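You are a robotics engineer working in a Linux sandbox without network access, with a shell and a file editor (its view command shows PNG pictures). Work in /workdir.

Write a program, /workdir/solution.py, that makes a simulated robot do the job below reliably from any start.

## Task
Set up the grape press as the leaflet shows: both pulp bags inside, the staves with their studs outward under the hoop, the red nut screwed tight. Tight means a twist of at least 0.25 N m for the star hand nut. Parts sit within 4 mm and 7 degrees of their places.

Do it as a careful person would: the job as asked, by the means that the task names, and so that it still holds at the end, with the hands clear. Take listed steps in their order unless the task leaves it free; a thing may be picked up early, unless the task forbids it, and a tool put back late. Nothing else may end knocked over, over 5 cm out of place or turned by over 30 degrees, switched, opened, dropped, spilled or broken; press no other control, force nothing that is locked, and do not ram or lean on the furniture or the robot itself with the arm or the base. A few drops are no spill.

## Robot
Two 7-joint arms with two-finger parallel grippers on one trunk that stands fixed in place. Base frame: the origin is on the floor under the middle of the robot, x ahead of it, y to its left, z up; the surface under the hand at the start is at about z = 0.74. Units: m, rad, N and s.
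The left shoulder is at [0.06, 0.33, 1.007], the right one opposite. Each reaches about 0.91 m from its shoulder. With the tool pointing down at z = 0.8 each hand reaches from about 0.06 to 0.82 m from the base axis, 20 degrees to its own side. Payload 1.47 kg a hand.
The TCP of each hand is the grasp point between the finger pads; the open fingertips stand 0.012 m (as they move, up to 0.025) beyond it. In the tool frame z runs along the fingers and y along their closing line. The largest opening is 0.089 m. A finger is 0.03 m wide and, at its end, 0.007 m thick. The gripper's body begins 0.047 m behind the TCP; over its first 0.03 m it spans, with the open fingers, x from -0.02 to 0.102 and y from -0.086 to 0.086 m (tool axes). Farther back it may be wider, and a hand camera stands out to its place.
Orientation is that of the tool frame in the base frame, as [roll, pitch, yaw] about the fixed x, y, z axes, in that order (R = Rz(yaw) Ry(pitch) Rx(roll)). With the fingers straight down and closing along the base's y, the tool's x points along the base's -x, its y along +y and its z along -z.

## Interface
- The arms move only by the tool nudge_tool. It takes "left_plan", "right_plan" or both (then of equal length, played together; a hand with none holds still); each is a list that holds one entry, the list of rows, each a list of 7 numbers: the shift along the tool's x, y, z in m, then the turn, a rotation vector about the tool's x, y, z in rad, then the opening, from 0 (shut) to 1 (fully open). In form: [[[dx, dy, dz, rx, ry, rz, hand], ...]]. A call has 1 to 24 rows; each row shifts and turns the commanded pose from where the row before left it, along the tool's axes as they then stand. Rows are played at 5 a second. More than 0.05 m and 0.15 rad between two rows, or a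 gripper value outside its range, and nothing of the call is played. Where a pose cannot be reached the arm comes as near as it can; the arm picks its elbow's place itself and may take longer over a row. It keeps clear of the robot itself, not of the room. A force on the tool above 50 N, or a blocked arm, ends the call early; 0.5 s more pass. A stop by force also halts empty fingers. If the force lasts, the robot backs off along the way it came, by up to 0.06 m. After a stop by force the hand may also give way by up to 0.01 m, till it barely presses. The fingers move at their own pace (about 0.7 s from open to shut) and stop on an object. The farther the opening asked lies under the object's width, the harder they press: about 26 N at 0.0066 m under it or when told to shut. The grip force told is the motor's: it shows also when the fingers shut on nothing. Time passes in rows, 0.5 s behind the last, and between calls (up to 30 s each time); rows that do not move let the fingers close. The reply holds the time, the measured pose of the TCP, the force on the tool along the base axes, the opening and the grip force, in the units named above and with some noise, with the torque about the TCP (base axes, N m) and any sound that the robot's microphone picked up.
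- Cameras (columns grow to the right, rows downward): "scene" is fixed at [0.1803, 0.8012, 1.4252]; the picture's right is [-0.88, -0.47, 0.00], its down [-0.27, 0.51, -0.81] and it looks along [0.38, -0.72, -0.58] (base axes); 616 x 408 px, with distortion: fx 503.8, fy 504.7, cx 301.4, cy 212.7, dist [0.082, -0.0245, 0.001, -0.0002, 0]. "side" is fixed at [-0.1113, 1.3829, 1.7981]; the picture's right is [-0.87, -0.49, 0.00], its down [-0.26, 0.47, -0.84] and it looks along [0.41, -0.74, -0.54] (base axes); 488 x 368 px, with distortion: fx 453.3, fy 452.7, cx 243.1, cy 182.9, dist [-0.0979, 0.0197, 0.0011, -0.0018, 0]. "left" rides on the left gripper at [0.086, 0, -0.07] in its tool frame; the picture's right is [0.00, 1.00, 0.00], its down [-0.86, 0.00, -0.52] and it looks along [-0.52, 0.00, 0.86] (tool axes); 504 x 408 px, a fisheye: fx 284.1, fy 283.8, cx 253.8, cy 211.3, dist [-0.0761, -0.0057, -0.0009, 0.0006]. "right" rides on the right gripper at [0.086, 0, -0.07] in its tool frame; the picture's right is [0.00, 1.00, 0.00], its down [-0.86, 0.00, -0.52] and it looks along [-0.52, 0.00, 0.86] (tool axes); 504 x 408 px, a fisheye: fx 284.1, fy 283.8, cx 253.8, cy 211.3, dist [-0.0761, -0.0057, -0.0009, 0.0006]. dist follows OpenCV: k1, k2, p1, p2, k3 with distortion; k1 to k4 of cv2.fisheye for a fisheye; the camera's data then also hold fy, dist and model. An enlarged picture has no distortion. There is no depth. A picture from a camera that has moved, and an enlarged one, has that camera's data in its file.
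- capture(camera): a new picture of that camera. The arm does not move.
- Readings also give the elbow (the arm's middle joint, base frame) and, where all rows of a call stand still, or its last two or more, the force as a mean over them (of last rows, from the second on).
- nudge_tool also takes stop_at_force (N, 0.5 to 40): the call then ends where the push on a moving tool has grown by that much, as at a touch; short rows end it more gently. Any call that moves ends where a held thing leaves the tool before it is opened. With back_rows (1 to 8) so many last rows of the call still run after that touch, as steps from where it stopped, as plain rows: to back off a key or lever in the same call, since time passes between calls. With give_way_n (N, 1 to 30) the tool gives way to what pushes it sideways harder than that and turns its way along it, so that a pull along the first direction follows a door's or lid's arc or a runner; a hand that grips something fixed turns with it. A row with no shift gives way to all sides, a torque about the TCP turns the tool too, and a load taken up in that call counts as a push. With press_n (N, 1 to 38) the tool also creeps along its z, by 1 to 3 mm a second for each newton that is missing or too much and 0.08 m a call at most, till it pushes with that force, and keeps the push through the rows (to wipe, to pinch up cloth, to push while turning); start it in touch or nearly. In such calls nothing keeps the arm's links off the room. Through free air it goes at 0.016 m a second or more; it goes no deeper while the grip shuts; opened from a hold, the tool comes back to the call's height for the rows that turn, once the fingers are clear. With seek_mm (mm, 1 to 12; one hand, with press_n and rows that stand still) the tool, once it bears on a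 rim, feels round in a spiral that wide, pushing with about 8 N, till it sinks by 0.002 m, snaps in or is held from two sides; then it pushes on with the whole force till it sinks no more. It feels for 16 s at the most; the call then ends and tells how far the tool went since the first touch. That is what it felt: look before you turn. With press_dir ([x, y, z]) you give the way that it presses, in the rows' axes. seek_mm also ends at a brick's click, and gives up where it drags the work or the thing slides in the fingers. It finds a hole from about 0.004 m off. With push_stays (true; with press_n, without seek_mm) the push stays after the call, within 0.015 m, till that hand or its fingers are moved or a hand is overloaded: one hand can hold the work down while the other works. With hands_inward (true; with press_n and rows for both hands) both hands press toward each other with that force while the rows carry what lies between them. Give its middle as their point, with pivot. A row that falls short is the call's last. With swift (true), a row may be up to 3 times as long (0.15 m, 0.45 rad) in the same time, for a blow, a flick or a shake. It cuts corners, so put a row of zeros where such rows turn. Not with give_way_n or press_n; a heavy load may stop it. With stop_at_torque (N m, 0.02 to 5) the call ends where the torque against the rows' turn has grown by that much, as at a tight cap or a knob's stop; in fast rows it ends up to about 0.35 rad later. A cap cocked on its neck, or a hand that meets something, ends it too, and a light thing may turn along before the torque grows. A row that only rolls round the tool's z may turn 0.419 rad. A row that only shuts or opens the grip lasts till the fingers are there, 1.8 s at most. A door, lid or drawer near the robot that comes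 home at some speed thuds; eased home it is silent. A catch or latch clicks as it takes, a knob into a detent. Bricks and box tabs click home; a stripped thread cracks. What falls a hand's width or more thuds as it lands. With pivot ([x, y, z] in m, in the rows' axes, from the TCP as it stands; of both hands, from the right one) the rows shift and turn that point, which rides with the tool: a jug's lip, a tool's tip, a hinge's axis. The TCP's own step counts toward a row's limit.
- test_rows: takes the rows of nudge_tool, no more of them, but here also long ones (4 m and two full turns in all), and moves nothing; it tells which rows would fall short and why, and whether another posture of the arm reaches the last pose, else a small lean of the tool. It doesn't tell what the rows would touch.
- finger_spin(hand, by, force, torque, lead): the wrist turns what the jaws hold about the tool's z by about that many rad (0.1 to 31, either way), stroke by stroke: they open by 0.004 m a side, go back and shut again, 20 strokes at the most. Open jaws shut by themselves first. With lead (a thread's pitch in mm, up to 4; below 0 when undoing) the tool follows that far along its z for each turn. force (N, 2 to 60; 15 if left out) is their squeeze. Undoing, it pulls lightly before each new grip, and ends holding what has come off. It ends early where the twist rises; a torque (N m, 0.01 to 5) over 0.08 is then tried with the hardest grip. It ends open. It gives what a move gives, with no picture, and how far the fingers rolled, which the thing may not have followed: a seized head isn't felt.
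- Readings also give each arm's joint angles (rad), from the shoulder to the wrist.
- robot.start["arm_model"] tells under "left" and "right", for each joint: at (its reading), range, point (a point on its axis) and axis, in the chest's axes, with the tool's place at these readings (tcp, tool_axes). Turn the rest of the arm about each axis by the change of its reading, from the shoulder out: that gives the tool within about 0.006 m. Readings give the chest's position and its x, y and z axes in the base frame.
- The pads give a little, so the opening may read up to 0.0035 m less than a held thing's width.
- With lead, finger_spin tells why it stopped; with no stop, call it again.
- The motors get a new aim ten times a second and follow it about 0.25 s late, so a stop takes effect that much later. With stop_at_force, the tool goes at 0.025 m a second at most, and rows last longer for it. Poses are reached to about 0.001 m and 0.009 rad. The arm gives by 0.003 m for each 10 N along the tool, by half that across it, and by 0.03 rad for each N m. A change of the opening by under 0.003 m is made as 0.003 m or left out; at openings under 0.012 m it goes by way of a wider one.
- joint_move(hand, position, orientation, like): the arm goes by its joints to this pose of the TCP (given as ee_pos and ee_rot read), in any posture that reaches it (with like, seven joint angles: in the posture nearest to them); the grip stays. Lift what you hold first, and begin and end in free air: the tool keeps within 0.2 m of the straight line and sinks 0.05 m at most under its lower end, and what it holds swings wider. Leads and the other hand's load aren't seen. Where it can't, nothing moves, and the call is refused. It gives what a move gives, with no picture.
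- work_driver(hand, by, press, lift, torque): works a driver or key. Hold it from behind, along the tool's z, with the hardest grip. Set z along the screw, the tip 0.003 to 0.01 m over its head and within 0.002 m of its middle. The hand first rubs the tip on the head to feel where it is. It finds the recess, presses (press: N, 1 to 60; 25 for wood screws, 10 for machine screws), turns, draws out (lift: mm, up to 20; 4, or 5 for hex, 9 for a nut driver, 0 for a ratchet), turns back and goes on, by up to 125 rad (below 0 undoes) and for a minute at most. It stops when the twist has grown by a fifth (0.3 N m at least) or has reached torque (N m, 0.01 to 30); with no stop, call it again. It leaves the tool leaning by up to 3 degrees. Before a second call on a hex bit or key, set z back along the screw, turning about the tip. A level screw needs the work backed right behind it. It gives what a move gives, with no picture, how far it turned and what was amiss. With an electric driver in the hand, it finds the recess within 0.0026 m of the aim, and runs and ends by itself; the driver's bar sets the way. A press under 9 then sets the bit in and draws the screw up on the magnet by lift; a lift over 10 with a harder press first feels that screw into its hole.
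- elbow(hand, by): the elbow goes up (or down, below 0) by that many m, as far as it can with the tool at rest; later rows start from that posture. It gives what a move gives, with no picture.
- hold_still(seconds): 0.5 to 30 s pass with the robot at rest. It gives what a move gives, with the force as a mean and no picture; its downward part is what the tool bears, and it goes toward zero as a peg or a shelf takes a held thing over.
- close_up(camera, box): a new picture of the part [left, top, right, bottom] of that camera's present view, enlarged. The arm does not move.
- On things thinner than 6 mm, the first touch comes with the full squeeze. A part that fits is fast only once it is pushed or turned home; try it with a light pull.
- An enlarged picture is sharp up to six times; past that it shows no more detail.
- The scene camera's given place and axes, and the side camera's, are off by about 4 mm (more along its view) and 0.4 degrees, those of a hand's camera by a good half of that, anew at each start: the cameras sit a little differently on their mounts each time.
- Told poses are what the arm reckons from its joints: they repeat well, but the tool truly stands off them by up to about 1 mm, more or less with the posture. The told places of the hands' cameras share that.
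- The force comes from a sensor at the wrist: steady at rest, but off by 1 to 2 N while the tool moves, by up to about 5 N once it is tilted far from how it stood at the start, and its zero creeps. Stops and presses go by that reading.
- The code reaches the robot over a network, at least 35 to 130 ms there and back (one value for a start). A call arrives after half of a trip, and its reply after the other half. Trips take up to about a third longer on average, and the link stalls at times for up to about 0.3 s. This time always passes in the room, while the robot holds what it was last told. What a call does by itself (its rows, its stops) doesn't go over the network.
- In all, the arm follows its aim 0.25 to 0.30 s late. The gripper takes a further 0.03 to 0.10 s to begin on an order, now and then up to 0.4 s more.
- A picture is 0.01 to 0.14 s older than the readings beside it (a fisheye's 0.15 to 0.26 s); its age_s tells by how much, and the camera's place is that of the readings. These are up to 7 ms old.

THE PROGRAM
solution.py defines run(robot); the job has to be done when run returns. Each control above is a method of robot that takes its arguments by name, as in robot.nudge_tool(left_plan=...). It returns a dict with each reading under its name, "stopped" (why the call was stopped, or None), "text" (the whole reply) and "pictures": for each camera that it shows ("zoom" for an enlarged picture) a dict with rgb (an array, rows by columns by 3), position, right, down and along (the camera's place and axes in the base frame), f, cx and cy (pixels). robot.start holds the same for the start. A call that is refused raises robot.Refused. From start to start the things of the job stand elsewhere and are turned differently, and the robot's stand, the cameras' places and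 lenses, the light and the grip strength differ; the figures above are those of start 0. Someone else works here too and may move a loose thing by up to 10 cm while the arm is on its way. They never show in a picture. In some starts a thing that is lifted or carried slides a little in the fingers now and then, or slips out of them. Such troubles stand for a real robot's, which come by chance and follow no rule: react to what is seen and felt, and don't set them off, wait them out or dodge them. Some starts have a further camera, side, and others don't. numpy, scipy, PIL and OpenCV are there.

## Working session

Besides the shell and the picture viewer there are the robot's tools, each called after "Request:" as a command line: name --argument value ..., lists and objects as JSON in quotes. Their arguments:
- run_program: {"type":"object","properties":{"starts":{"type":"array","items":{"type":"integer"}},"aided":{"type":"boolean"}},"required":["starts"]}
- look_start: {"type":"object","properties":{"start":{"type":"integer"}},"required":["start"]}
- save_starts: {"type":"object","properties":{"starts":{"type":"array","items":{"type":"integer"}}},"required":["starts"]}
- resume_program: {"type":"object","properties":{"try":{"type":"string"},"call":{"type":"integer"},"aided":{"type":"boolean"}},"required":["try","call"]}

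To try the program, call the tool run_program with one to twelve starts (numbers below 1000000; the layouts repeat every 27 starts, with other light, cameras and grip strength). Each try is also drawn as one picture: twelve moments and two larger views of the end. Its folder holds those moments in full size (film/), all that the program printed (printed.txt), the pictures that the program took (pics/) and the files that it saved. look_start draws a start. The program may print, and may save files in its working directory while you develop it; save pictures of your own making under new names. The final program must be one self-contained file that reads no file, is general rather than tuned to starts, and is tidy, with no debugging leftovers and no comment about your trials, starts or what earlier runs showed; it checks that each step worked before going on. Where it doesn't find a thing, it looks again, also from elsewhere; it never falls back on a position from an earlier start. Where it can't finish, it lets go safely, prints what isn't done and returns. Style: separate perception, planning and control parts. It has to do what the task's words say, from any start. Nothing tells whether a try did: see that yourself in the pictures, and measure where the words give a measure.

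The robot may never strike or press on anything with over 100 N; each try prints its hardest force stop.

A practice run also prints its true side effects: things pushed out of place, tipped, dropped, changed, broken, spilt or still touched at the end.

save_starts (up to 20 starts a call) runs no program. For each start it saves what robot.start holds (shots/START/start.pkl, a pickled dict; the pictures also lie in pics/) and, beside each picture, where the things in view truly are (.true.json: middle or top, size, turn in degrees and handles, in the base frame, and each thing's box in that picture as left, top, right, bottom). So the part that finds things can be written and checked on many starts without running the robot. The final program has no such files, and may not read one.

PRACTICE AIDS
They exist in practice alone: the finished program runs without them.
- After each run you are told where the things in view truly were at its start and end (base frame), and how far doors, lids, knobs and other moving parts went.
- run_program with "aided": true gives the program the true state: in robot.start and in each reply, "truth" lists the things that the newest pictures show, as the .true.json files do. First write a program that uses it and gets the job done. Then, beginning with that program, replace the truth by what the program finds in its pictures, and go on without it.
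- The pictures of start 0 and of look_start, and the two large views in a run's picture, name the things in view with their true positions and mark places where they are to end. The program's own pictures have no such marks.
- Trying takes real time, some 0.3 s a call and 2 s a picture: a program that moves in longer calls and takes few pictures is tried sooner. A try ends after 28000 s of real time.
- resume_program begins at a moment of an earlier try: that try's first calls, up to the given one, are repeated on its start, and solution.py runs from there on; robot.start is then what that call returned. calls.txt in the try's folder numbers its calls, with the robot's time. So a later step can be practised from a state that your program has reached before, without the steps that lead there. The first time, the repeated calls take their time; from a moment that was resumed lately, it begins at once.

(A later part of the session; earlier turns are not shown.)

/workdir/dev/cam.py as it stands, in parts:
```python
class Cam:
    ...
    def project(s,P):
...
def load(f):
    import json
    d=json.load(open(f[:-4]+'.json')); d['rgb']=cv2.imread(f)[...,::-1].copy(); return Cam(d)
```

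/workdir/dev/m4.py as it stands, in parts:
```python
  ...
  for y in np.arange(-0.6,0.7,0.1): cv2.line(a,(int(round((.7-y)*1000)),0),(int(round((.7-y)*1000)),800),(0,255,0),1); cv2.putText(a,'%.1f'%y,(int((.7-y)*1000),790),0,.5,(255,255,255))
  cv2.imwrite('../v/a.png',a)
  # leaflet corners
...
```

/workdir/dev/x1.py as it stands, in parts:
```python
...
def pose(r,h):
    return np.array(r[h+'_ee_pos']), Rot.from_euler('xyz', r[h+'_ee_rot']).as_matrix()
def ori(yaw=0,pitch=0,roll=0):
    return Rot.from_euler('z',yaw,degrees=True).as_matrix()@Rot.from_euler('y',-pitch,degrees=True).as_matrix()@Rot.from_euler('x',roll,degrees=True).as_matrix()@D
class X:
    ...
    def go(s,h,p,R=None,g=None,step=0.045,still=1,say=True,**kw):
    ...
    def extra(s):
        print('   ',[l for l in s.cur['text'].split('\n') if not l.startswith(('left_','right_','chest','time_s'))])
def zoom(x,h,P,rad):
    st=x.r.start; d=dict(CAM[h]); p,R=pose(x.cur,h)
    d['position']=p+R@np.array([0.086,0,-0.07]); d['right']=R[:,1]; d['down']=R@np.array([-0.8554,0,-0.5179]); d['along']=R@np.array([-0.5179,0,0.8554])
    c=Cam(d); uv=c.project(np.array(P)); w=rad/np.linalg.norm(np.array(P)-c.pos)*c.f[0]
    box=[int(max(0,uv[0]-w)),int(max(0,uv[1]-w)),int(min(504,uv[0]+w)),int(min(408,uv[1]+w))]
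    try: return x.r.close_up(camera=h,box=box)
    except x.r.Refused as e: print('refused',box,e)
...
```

View /workdir/v/a.png

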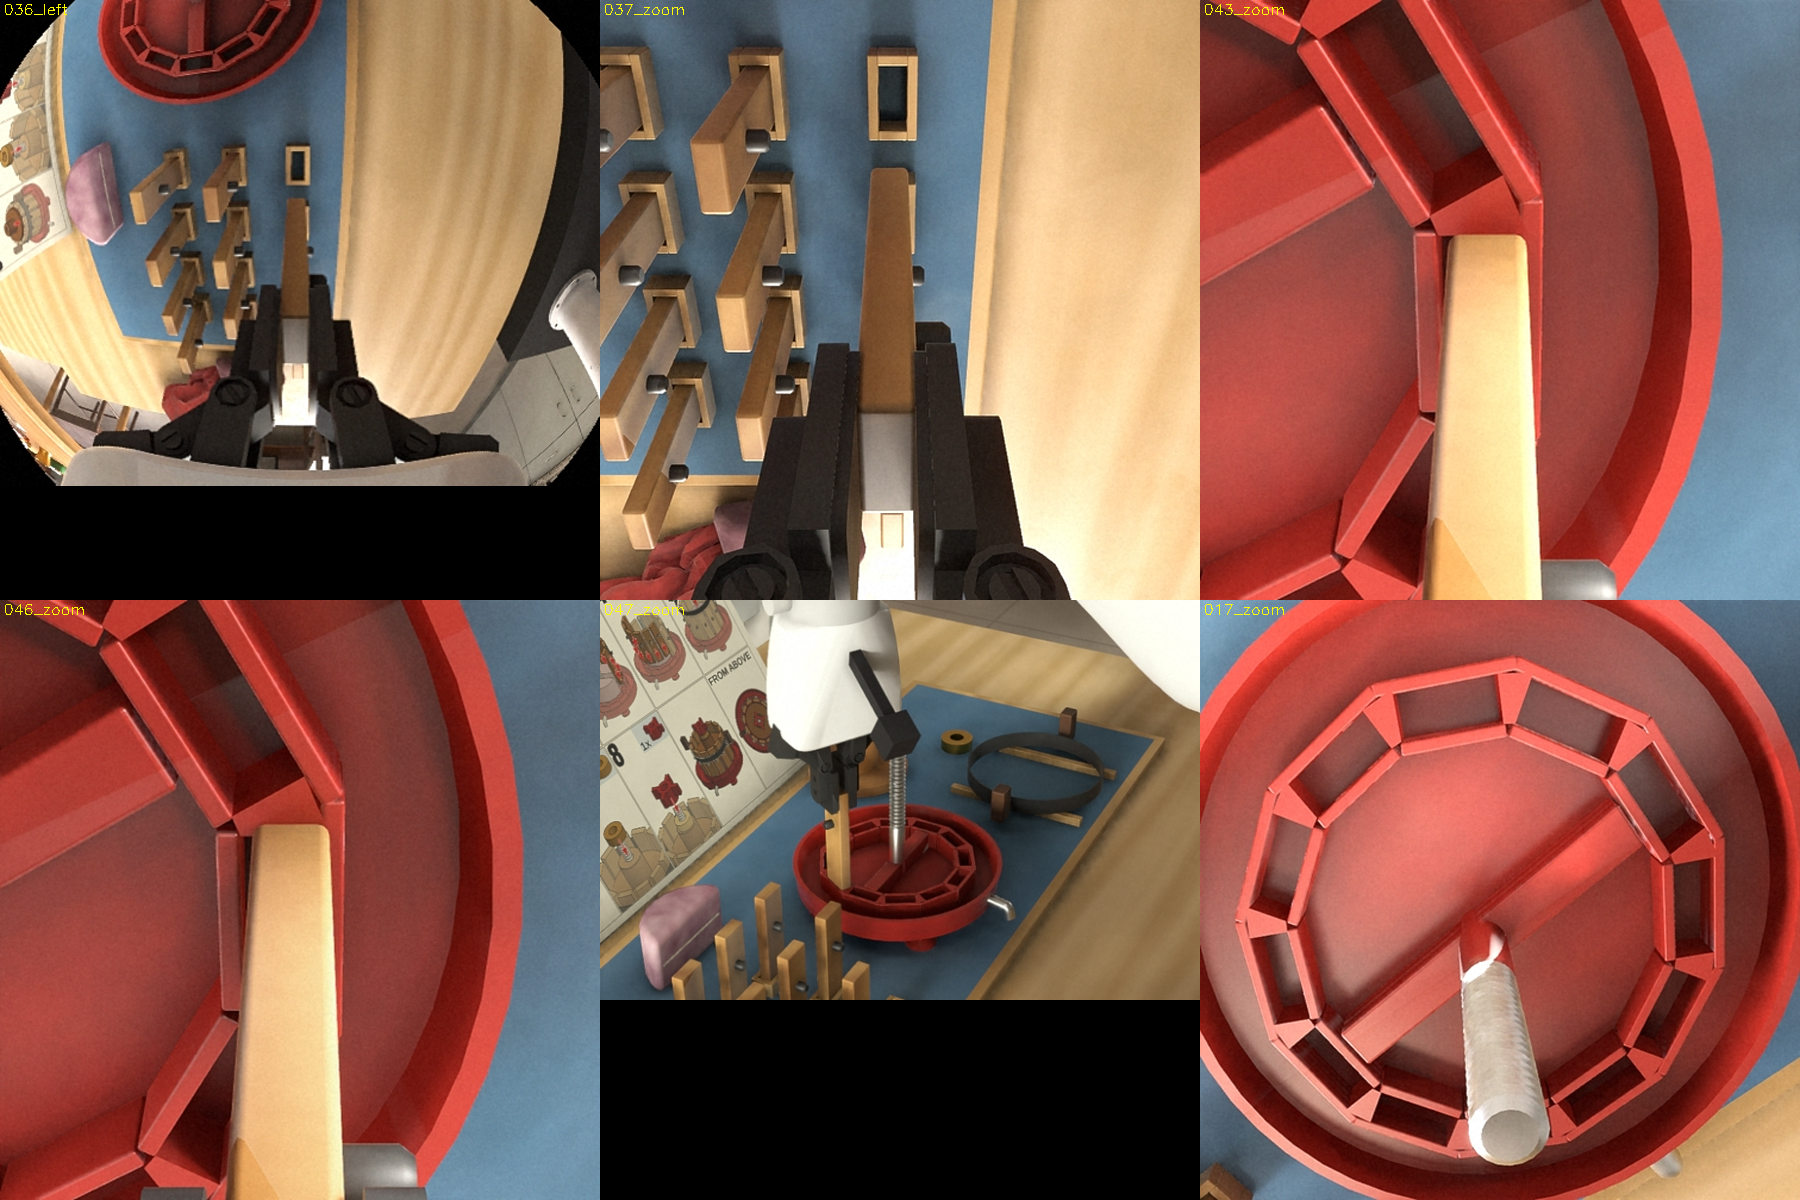

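```bash
cd /workdir; tail -5 runs/007_start0/calls.txt; cat dev/x1.py dev/cam.py > solution.py; cat >> solution.py <<'EOF'
def run(robot):
    x=X(robot); t=time.time()
    x.cur=robot.nudge_tool(left_plan=[[[0]*7]*3],press_n=10,seek_mm=4); x.extra(); print(x.cur['left_ee_pos'],x.cur['left_ee_rot'],x.cur['left_force'],x.cur['left_moment'],x.cur['time_s'],time.time()-t)
    x.aim['left']=pose(x.cur,'left'); p=x.aim['left'][0]
    x.go('left',p,still=2); print(time.time()-t)
    zoom(x,'left',p-[0,0,0.09],0.04); print(time.time()-t)
    x.go('left',p,g=0.2,still=2); print(time.time()-t)
    x.go('left',p+[0,0,0.1]); print(time.time()-t)
    x.go('left',[0.5,0.2,1.05],ori(210),1.0); print(time.time()-t)
    x.go('left',[0.42,0.25,1.05],ori(90)); print(time.time()-t)
    x.aim['right']=pose(x.cur,'right')
    x.go('right',[0.42,-0.12,1.05],ori(-90))
    x.go('right',[0.42,-0.12,1.05],ori(-180))
    x.go('right',[0.42,-0.12,1.05],ori(-270))
    x.go('right',[0.42,-0.02,1.08],ori(-270,45)); print(time.time()-t)
    for yaw,g in ((90,1.0),(180,1.0),(180,0.45),(180,0.12)):
        x.go('left',[0.42,0.25,1.05],ori(yaw),g,still=3); print(time.time()-t)
        zoom(x,'right',[0.42,0.25,1.11],0.12); print(time.time()-t)
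EOF
```

```text
35 49.0 s close_up
36 50.2 s nudge_tool
37 51.4 s nudge_tool
38 51.5 s close_up
39 51.6 s close_up
```

Request:
resume_program --try "007_start0" --call 41

```text
refused: call: 1 to 39 in that try
```

```bash
cd /workdir; d=$(ls -d runs/* | tail -1); cat $d/printed.txt | cut -c1-400; ls $d/pics/*.png | xargs -n1 basename | tr '\n' ' '
```

```text
jm [0.234, -0.374, -0.01, 2.171, -0.007, 1.344, -1.344] 2.2
r [ 0.42 -0.1   1.05] e [-0.3  0.2  0.7] re 0.004 None F [0.2, 0.2, 0.1] gap 0.0888 0.0 t 5.5
r [ 0.42 -0.02  1.05] e [-0.2 -1.1  0.1] re 0.018 None F [-0.2, 0.2, 0.3] gap 0.0888 0.2 t 7.7
l [0.42 0.25 1.05] e [-0.1  0.   0.1] re 0.004 None F [-0.1, 0.1, 0.1] gap 0.0888 0.0 t 9.4
refused [62, 1802, 441, 408] 1802 is not a number from 0 to 408
l [0.42 0.25 1.05] e [-0.1  0.   0.1] re 0.004 None F [0.1, 0.0, 0.1] gap 0.0403 0.1 t 11.5
refused [62, 1799, 441, 408] 1799 is not a number from 0 to 408
l [0.42 0.25 1.05] e [-0.1  0.   0.1] re 0.004 None F [0.0, 0.2, 0.0] gap 0.0106 0.0 t 13.4
refused [62, 1799, 441, 408] 1799 is not a number from 0 to 408
l [0.42 0.25 1.05] e [ 0.5  0.1 -0.1] re 0.7 None F [0.0, -0.1, 0.1] gap 0.0106 0.1 t 15.8
refused [62, 1799, 441, 408] 1799 is not a number from 0 to 408
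r [ 0.42 -0.25  1.05] e [-0.1 -1.5 -3.1] re 0.018 None F [0.2, 0.3, 0.2] gap 0.0888 0.1 t 18.1
l [0.6  0.   0.97] e [-202.   -57.2   -0.6] re 0.696 None F [0.0, 0.4, -0.1] gap 0.0106 0.0 t 20.9
l [0.6  0.   0.97] e [0.1 1.  0.9] re 0.001 None F [-0.1, 0.2, -0.1] gap 0.0106 0.1 t 23.0
l [0.6004 0.     0.97  ] e [0.1 0.1 1.1] re 0.001 None F [-0.2, 0.0, 0.1] gap 0.0106 0.1 t 24.3
l [0.6008 0.     0.97  ] e [0.7 0.4 0.9] re 0.001 None F [-0.3, 0.1, 0.0] gap 0.0106 0.0 t 25.8
l [0.6012 0.     0.97  ] e [0.3 0.4 1. ] re 0.001 None F [-0.1, 0.3, -0.1] gap 0.0106 0.0 t 27.1
l [6.012e-01 4.000e-04 9.700e-01] e [0.3 0.  1. ] re 0.001 None F [-0.1, 0.2, -0.1] gap 0.0106 0.0 t 28.5
l [6.012e-01 8.000e-04 9.700e-01] e [0.7 0.9 1. ] re 0.001 None F [0.1, 0.2, 0.1] gap 0.0106 0.1 t 29.8
l [0.6012 0.0012 0.97  ] e [0.7 0.6 1. ] re 0.001 None F [-0.2, 0.1, 0.2] gap 0.0106 0.1 t 31.2
l [0.6  0.   0.97] e [0.2 0.7 1.2] re 0.001 None F [0.1, 0.2, 0.0] gap 0.0106 0.1 t 32.5
l [0.53  0.135 0.93 ] e [0.  0.4 1. ] re 0.007 None F [0.2, 0.1, -0.1] gap 0.0264 0.1 t 34.9
l [0.53  0.135 0.856] e [0.2 0.4 0.4] re 0.004 None F [0.4, 0.3, 0.1] gap 0.0264 0.0 t 36.1
l [0.53  0.135 0.856] e [0.4 0.6 0.5] re 0.004 None F [0.1, 0.1, -0.1] gap 0.0099 25.7 t 37.8
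l [0.53  0.135 0.97 ] e [0.  0.8 1.7] re 0.004 None F [0.0, -0.1, -0.2] gap 0.0099 25.8 t 39.4
l [0.58 0.1  1.02] e [0.6 0.3 0.8] re 0.003 None F [0.0, 0.3, -0.3] gap 0.0099 25.7 t 43.4
l [0.6352 0.0319 1.    ] e [0.2 0.2 0.6] re 0.006 None F [-0.2, -0.1, -0.2] gap 0.0099 25.9 t 47.3
l [0.6352 0.0319 0.902 ] e [0.  0.7 0.7] re 0.006 None F [0.0, -0.1, 0.0] gap 0.0099 25.5 t 48.9
l [0.6352 0.0319 0.87  ] e [ 0.2  0.7 28.5] re 0.006 stopped in row 1 (left hand): the force on the tool changed by as much as was asked; the commanded pose now lies on the row's line, as far along as the tool got F [-0.1, 0.0, 0.4] gap 0.0099 26.3 t 50.2
    ["left joints allow a turn about the tool's z of: [6.283, 0.0]", "stopped in row 1 (left hand): the force on the tool changed by as much as was asked; the commanded pose now lies on the row's line, as far along as the tool got"]
l [0.6355 0.0326 0.8985] e [0.1 0.  0. ] re 0.002 None F [0.1, 0.0, 0.2] gap 0.0099 26.3 t 51.4
000_left.png 000_right.png 000_scene.png 000_side.png 014_zoom.png 017_zoom.png 019_zoom.png 021_zoom.png 023_zoom.png 026_zoom.png 028_zoom.png 030_zoom.png 036_left.png 037_zoom.png 043_zoom.png 046_zoom.png 047_zoom.png 
```

Request:
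resume_program --try "007_start0" --call 37

```text
start 0: the program ran to its end; ended at 100 s after 19 calls; force stops 0; side effects: none; picture: runs/008_start0/film.png
truly, at the start (base frame, m): grape press pan middle [0.595, -0.02, 0.831], turned -90.0 degrees; grape pulp bag middle [0.598, 0.419, 0.766], turned -168.0 degrees; grape pulp bag middle [0.732, 0.145, 0.779], turned -90.0 degrees; press stave middle [0.526, 0.3, 0.799], turned -90.0 degrees; press stave middle [0.526, 0.245, 0.799], turned -90.0 degrees; press stave middle [0.526, 0.19, 0.799], turned -90.0 degrees; press stave middle [0.526, 0.135, 0.799], turned -90.0 degrees; press stave middle [0.581, 0.3, 0.799], turned -90.0 degrees; press stave middle [0.581, 0.245, 0.799], turned -90.0 degrees; press stave middle [0.581, 0.19, 0.799], turned -90.0 degrees; press stave middle [0.581, 0.135, 0.799], turned -90.0 degrees; press stave middle [0.636, 0.3, 0.799], turned -90.0 degrees; press stave middle [0.636, 0.245, 0.799], turned -90.0 degrees; press stave middle [0.636, 0.19, 0.799], turned -90.0 degrees; press stave middle [0.636, 0.135, 0.799], turned -90.0 degrees; press hoop middle [0.57, -0.26, 0.778], turned -90.0 degrees
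truly, at the end (base frame, m): grape press pan middle [0.595, -0.02, 0.831], turned -90.0 degrees; grape pulp bag middle [0.598, 0.419, 0.766], turned -168.0 degrees; grape pulp bag middle [0.732, 0.145, 0.779], turned -90.0 degrees; press stave middle [0.526, 0.3, 0.799], turned -90.0 degrees; press stave middle [0.526, 0.245, 0.799], turned -90.0 degrees; press stave middle [0.526, 0.19, 0.799], turned -90.0 degrees; press stave middle [0.669, 0.017, 0.806], turned -179.0 degrees; press stave middle [0.581, 0.3, 0.799], turned -90.0 degrees; press stave middle [0.581, 0.245, 0.799], turned -90.0 degrees; press stave middle [0.581, 0.19, 0.799], turned -90.0 degrees; press stave middle [0.581, 0.135, 0.799], turned -90.0 degrees; press stave middle [0.636, 0.3, 0.799], turned -90.0 degrees; press stave middle [0.636, 0.245, 0.799], turned -90.0 degrees; press stave middle [0.636, 0.19, 0.799], turned -90.0 degrees; press stave middle [0.636, 0.135, 0.799], turned -90.0 degrees; press hoop middle [0.57, -0.26, 0.778], turned -90.0 degrees
    ["left joints allow a turn about the tool's z of: [6.283, -0.175]", 'the left tool went since the first touch: [0.0019, 0.0018, -0.0034]']
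[0.6379, 0.0339, 0.8952] [-3.135, -0.003, 2.609] [-3.0, -1.2, 7.3] [-0.06, 0.37, 0.03] 68.7 101.57269096374512
l [0.6379 0.0339 0.8952] e [0.2 0.  0. ] re 0.001 None F [-3.0, -1.4, 7.7] gap 0.0106 25.9 t 69.9
109.01081776618958
110.52703881263733
l [0.6379 0.0339 0.8952] e [ 0.8  0.3 -0.1] re 0.004 None F [0.0, -0.1, -0.2] gap 0.0182 0.1 t 71.9
118.34984064102173
l [0.6379 0.0339 0.9952] e [ 0.3  1.9 -5.7] re 0.007 None F [-0.4, 0.0, -0.1] gap 0.0182 0.2 t 73.3
121.02124309539795
l [0.5  0.2  1.05] e [-0.7 -0.2 -0.5] re 0.006 None F [-0.1, -0.3, 0.2] gap 0.0888 0.0 t 77.2
127.01666450500488
l [0.42 0.25 1.05] e [-1.1 -0.6 -0.3] re 0.004 None F [0.8, -0.2, -0.2] gap 0.0888 0.1 t 81.0
134.94284653663635
r [ 0.42 -0.12  1.05] e [-0.4  0.8 -0.8] re 0.003 None F [0.1, -0.2, 0.0] gap 0.0888 0.1 t 82.5
r [ 0.42 -0.12  1.05] e [ 0.2 -0.7  0.2] re 0.005 None F [-0.2, 0.2, -0.1] gap 0.0888 0.1 t 85.7
r [ 0.42 -0.12  1.05] e [-0.5 -0.2  0.2] re 0.002 None F [0.0, 0.3, 0.1] gap 0.0888 0.0 t 89.0
r [ 0.42 -0.02  1.08] e [ 0.4  0.6 -0.2] re 0.007 None F [-0.1, -0.1, -0.2] gap 0.0888 0.1 t 91.0
153.16009044647217
l [0.42 0.25 1.05] e [-1.1 -0.5 -0.2] re 0.002 None F [0.1, 0.1, -0.1] gap 0.0888 0.0 t 92.4
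155.89824891090393
158.09276866912842
l [0.42 0.25 1.05] e [-1.2 -0.7 -0.3] re 0.001 None F [-0.1, -0.3, 0.2] gap 0.0888 0.0 t 96.2
164.4631290435791
165.83705496788025
l [0.42 0.25 1.05] e [-1.2 -0.7 -0.4] re 0.001 None F [0.0, -0.1, 0.1] gap 0.0403 0.1 t 98.1
168.66711902618408
169.63032793998718
l [0.42 0.25 1.05] e [-1.2 -0.7 -0.4] re 0.001 None F [-0.1, -0.3, 0.1] gap 0.0106 0.0 t 100.1
172.70259475708008
173.74446964263916
```

```bash
cd /workdir; d=$(ls -d runs/* | tail -1); echo $d; cat $d/printed.txt | cut -c1-400 | head -8; ls $d/pics/*.png | xargs -n1 basename | tr '\n' ' '
```

```text
runs/008_start0
    ["left joints allow a turn about the tool's z of: [6.283, -0.175]", 'the left tool went since the first touch: [0.0019, 0.0018, -0.0034]']
[0.6379, 0.0339, 0.8952] [-3.135, -0.003, 2.609] [-3.0, -1.2, 7.3] [-0.06, 0.37, 0.03] 68.7 101.57269096374512
l [0.6379 0.0339 0.8952] e [0.2 0.  0. ] re 0.001 None F [-3.0, -1.4, 7.7] gap 0.0106 25.9 t 69.9
109.01081776618958
110.52703881263733
l [0.6379 0.0339 0.8952] e [ 0.8  0.3 -0.1] re 0.004 None F [0.0, -0.1, -0.2] gap 0.0182 0.1 t 71.9
118.34984064102173
l [0.6379 0.0339 0.9952] e [ 0.3  1.9 -5.7] re 0.007 None F [-0.4, 0.0, -0.1] gap 0.0182 0.2 t 73.3
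050_zoom.png 063_zoom.png 066_zoom.png 068_zoom.png 070_zoom.png 
```

```bash
cd /workdir/dev; cat > m6.py <<'EOF'
from fit import *
ims=[]
for i,(n,yaw) in enumerate(((63,90),(66,180),(68,180),(70,180))):
    c=load('/workdir/runs/008_start0/pics/%03d_zoom.png'%n)
    s=0.0005
    A,Z=np.meshgrid(np.arange(-.12,.12,s),np.arange(.20,-.04,-s))
    if yaw==180: P=np.stack([0.419+A,0*A+0.2493,1.0497+Z],-1)
    else: P=np.stack([0.419+A,0*A+0.2493-0.015,1.0497+Z],-1)
    uv=c.project(P).astype(np.float32); im=cv2.remap(c.rgb[...,::-1].copy(),uv[...,0],uv[...,1],cv2.INTER_CUBIC)
    im=(255*(im/255.)**0.6).astype(np.uint8)
    for a in np.arange(-.12,.121,.02): cv2.line(im,(int(round((a+.12)/s)),0),(int(round((a+.12)/s)),480),(0,200,0),1); cv2.putText(im,'%d'%round(a*1000),(int((a+.12)/s),475),0,.35,(0,0,255))
    for z in np.arange(-.04,.2,.02): cv2.line(im,(0,int(round((.2-z)/s))),(480,int(round((.2-z)/s))),(0,200,0),1); cv2.putText(im,'%d'%round(z*1000),(0,int((.2-z)/s)),0,.35,(0,0,255))
    ims.append(im)
cv2.imwrite('../v/a.png',np.hstack(ims))
EOF
python3 m6.py
```

```text
(no output)
```

View /workdir/v/a.png

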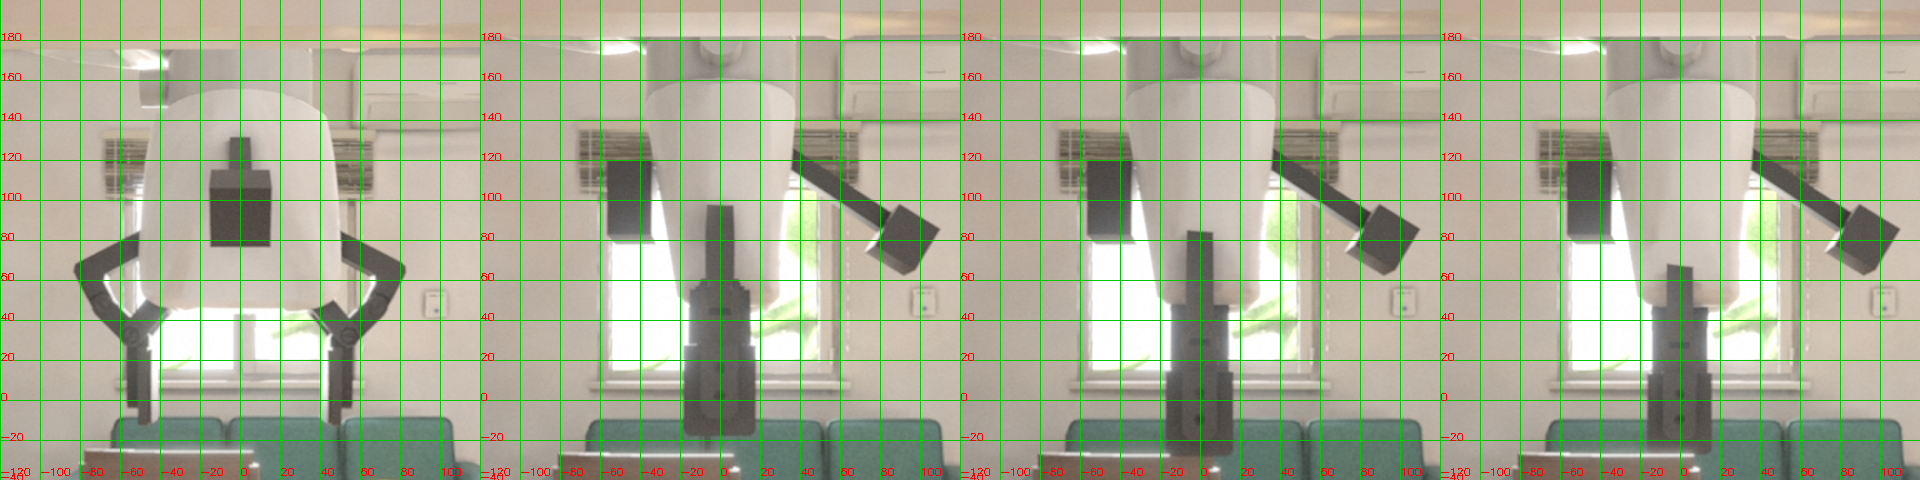

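```bash
cd /workdir
cat dev/x1.py dev/cam.py > solution.py; cat >> solution.py <<'EOF'
def run(robot):
    x=X(robot)
    pan=[t for t in robot.start['truth'] if 'pan' in t['name']][0]['centre']
    R=Rot.from_euler('y',-31,degrees=True).as_matrix()@ori(180)
    for h,y in (('left',0.27),('right',-0.27)):
        x.cur=robot.joint_move(hand=h,position=[0.62,y,1.10],orientation=list(map(float,Rot.from_matrix(R).as_euler('xyz'))),like=[0.1,0,0,1.5,0,1.0,0])
    robot.capture(camera='left'); robot.hold_still(seconds=0.5); robot.capture(camera='right')
    zoom(x,'right',[pan[0]+0.18,pan[1]-0.34,0.75],0.14)
EOF
```

```text
(no output)
```

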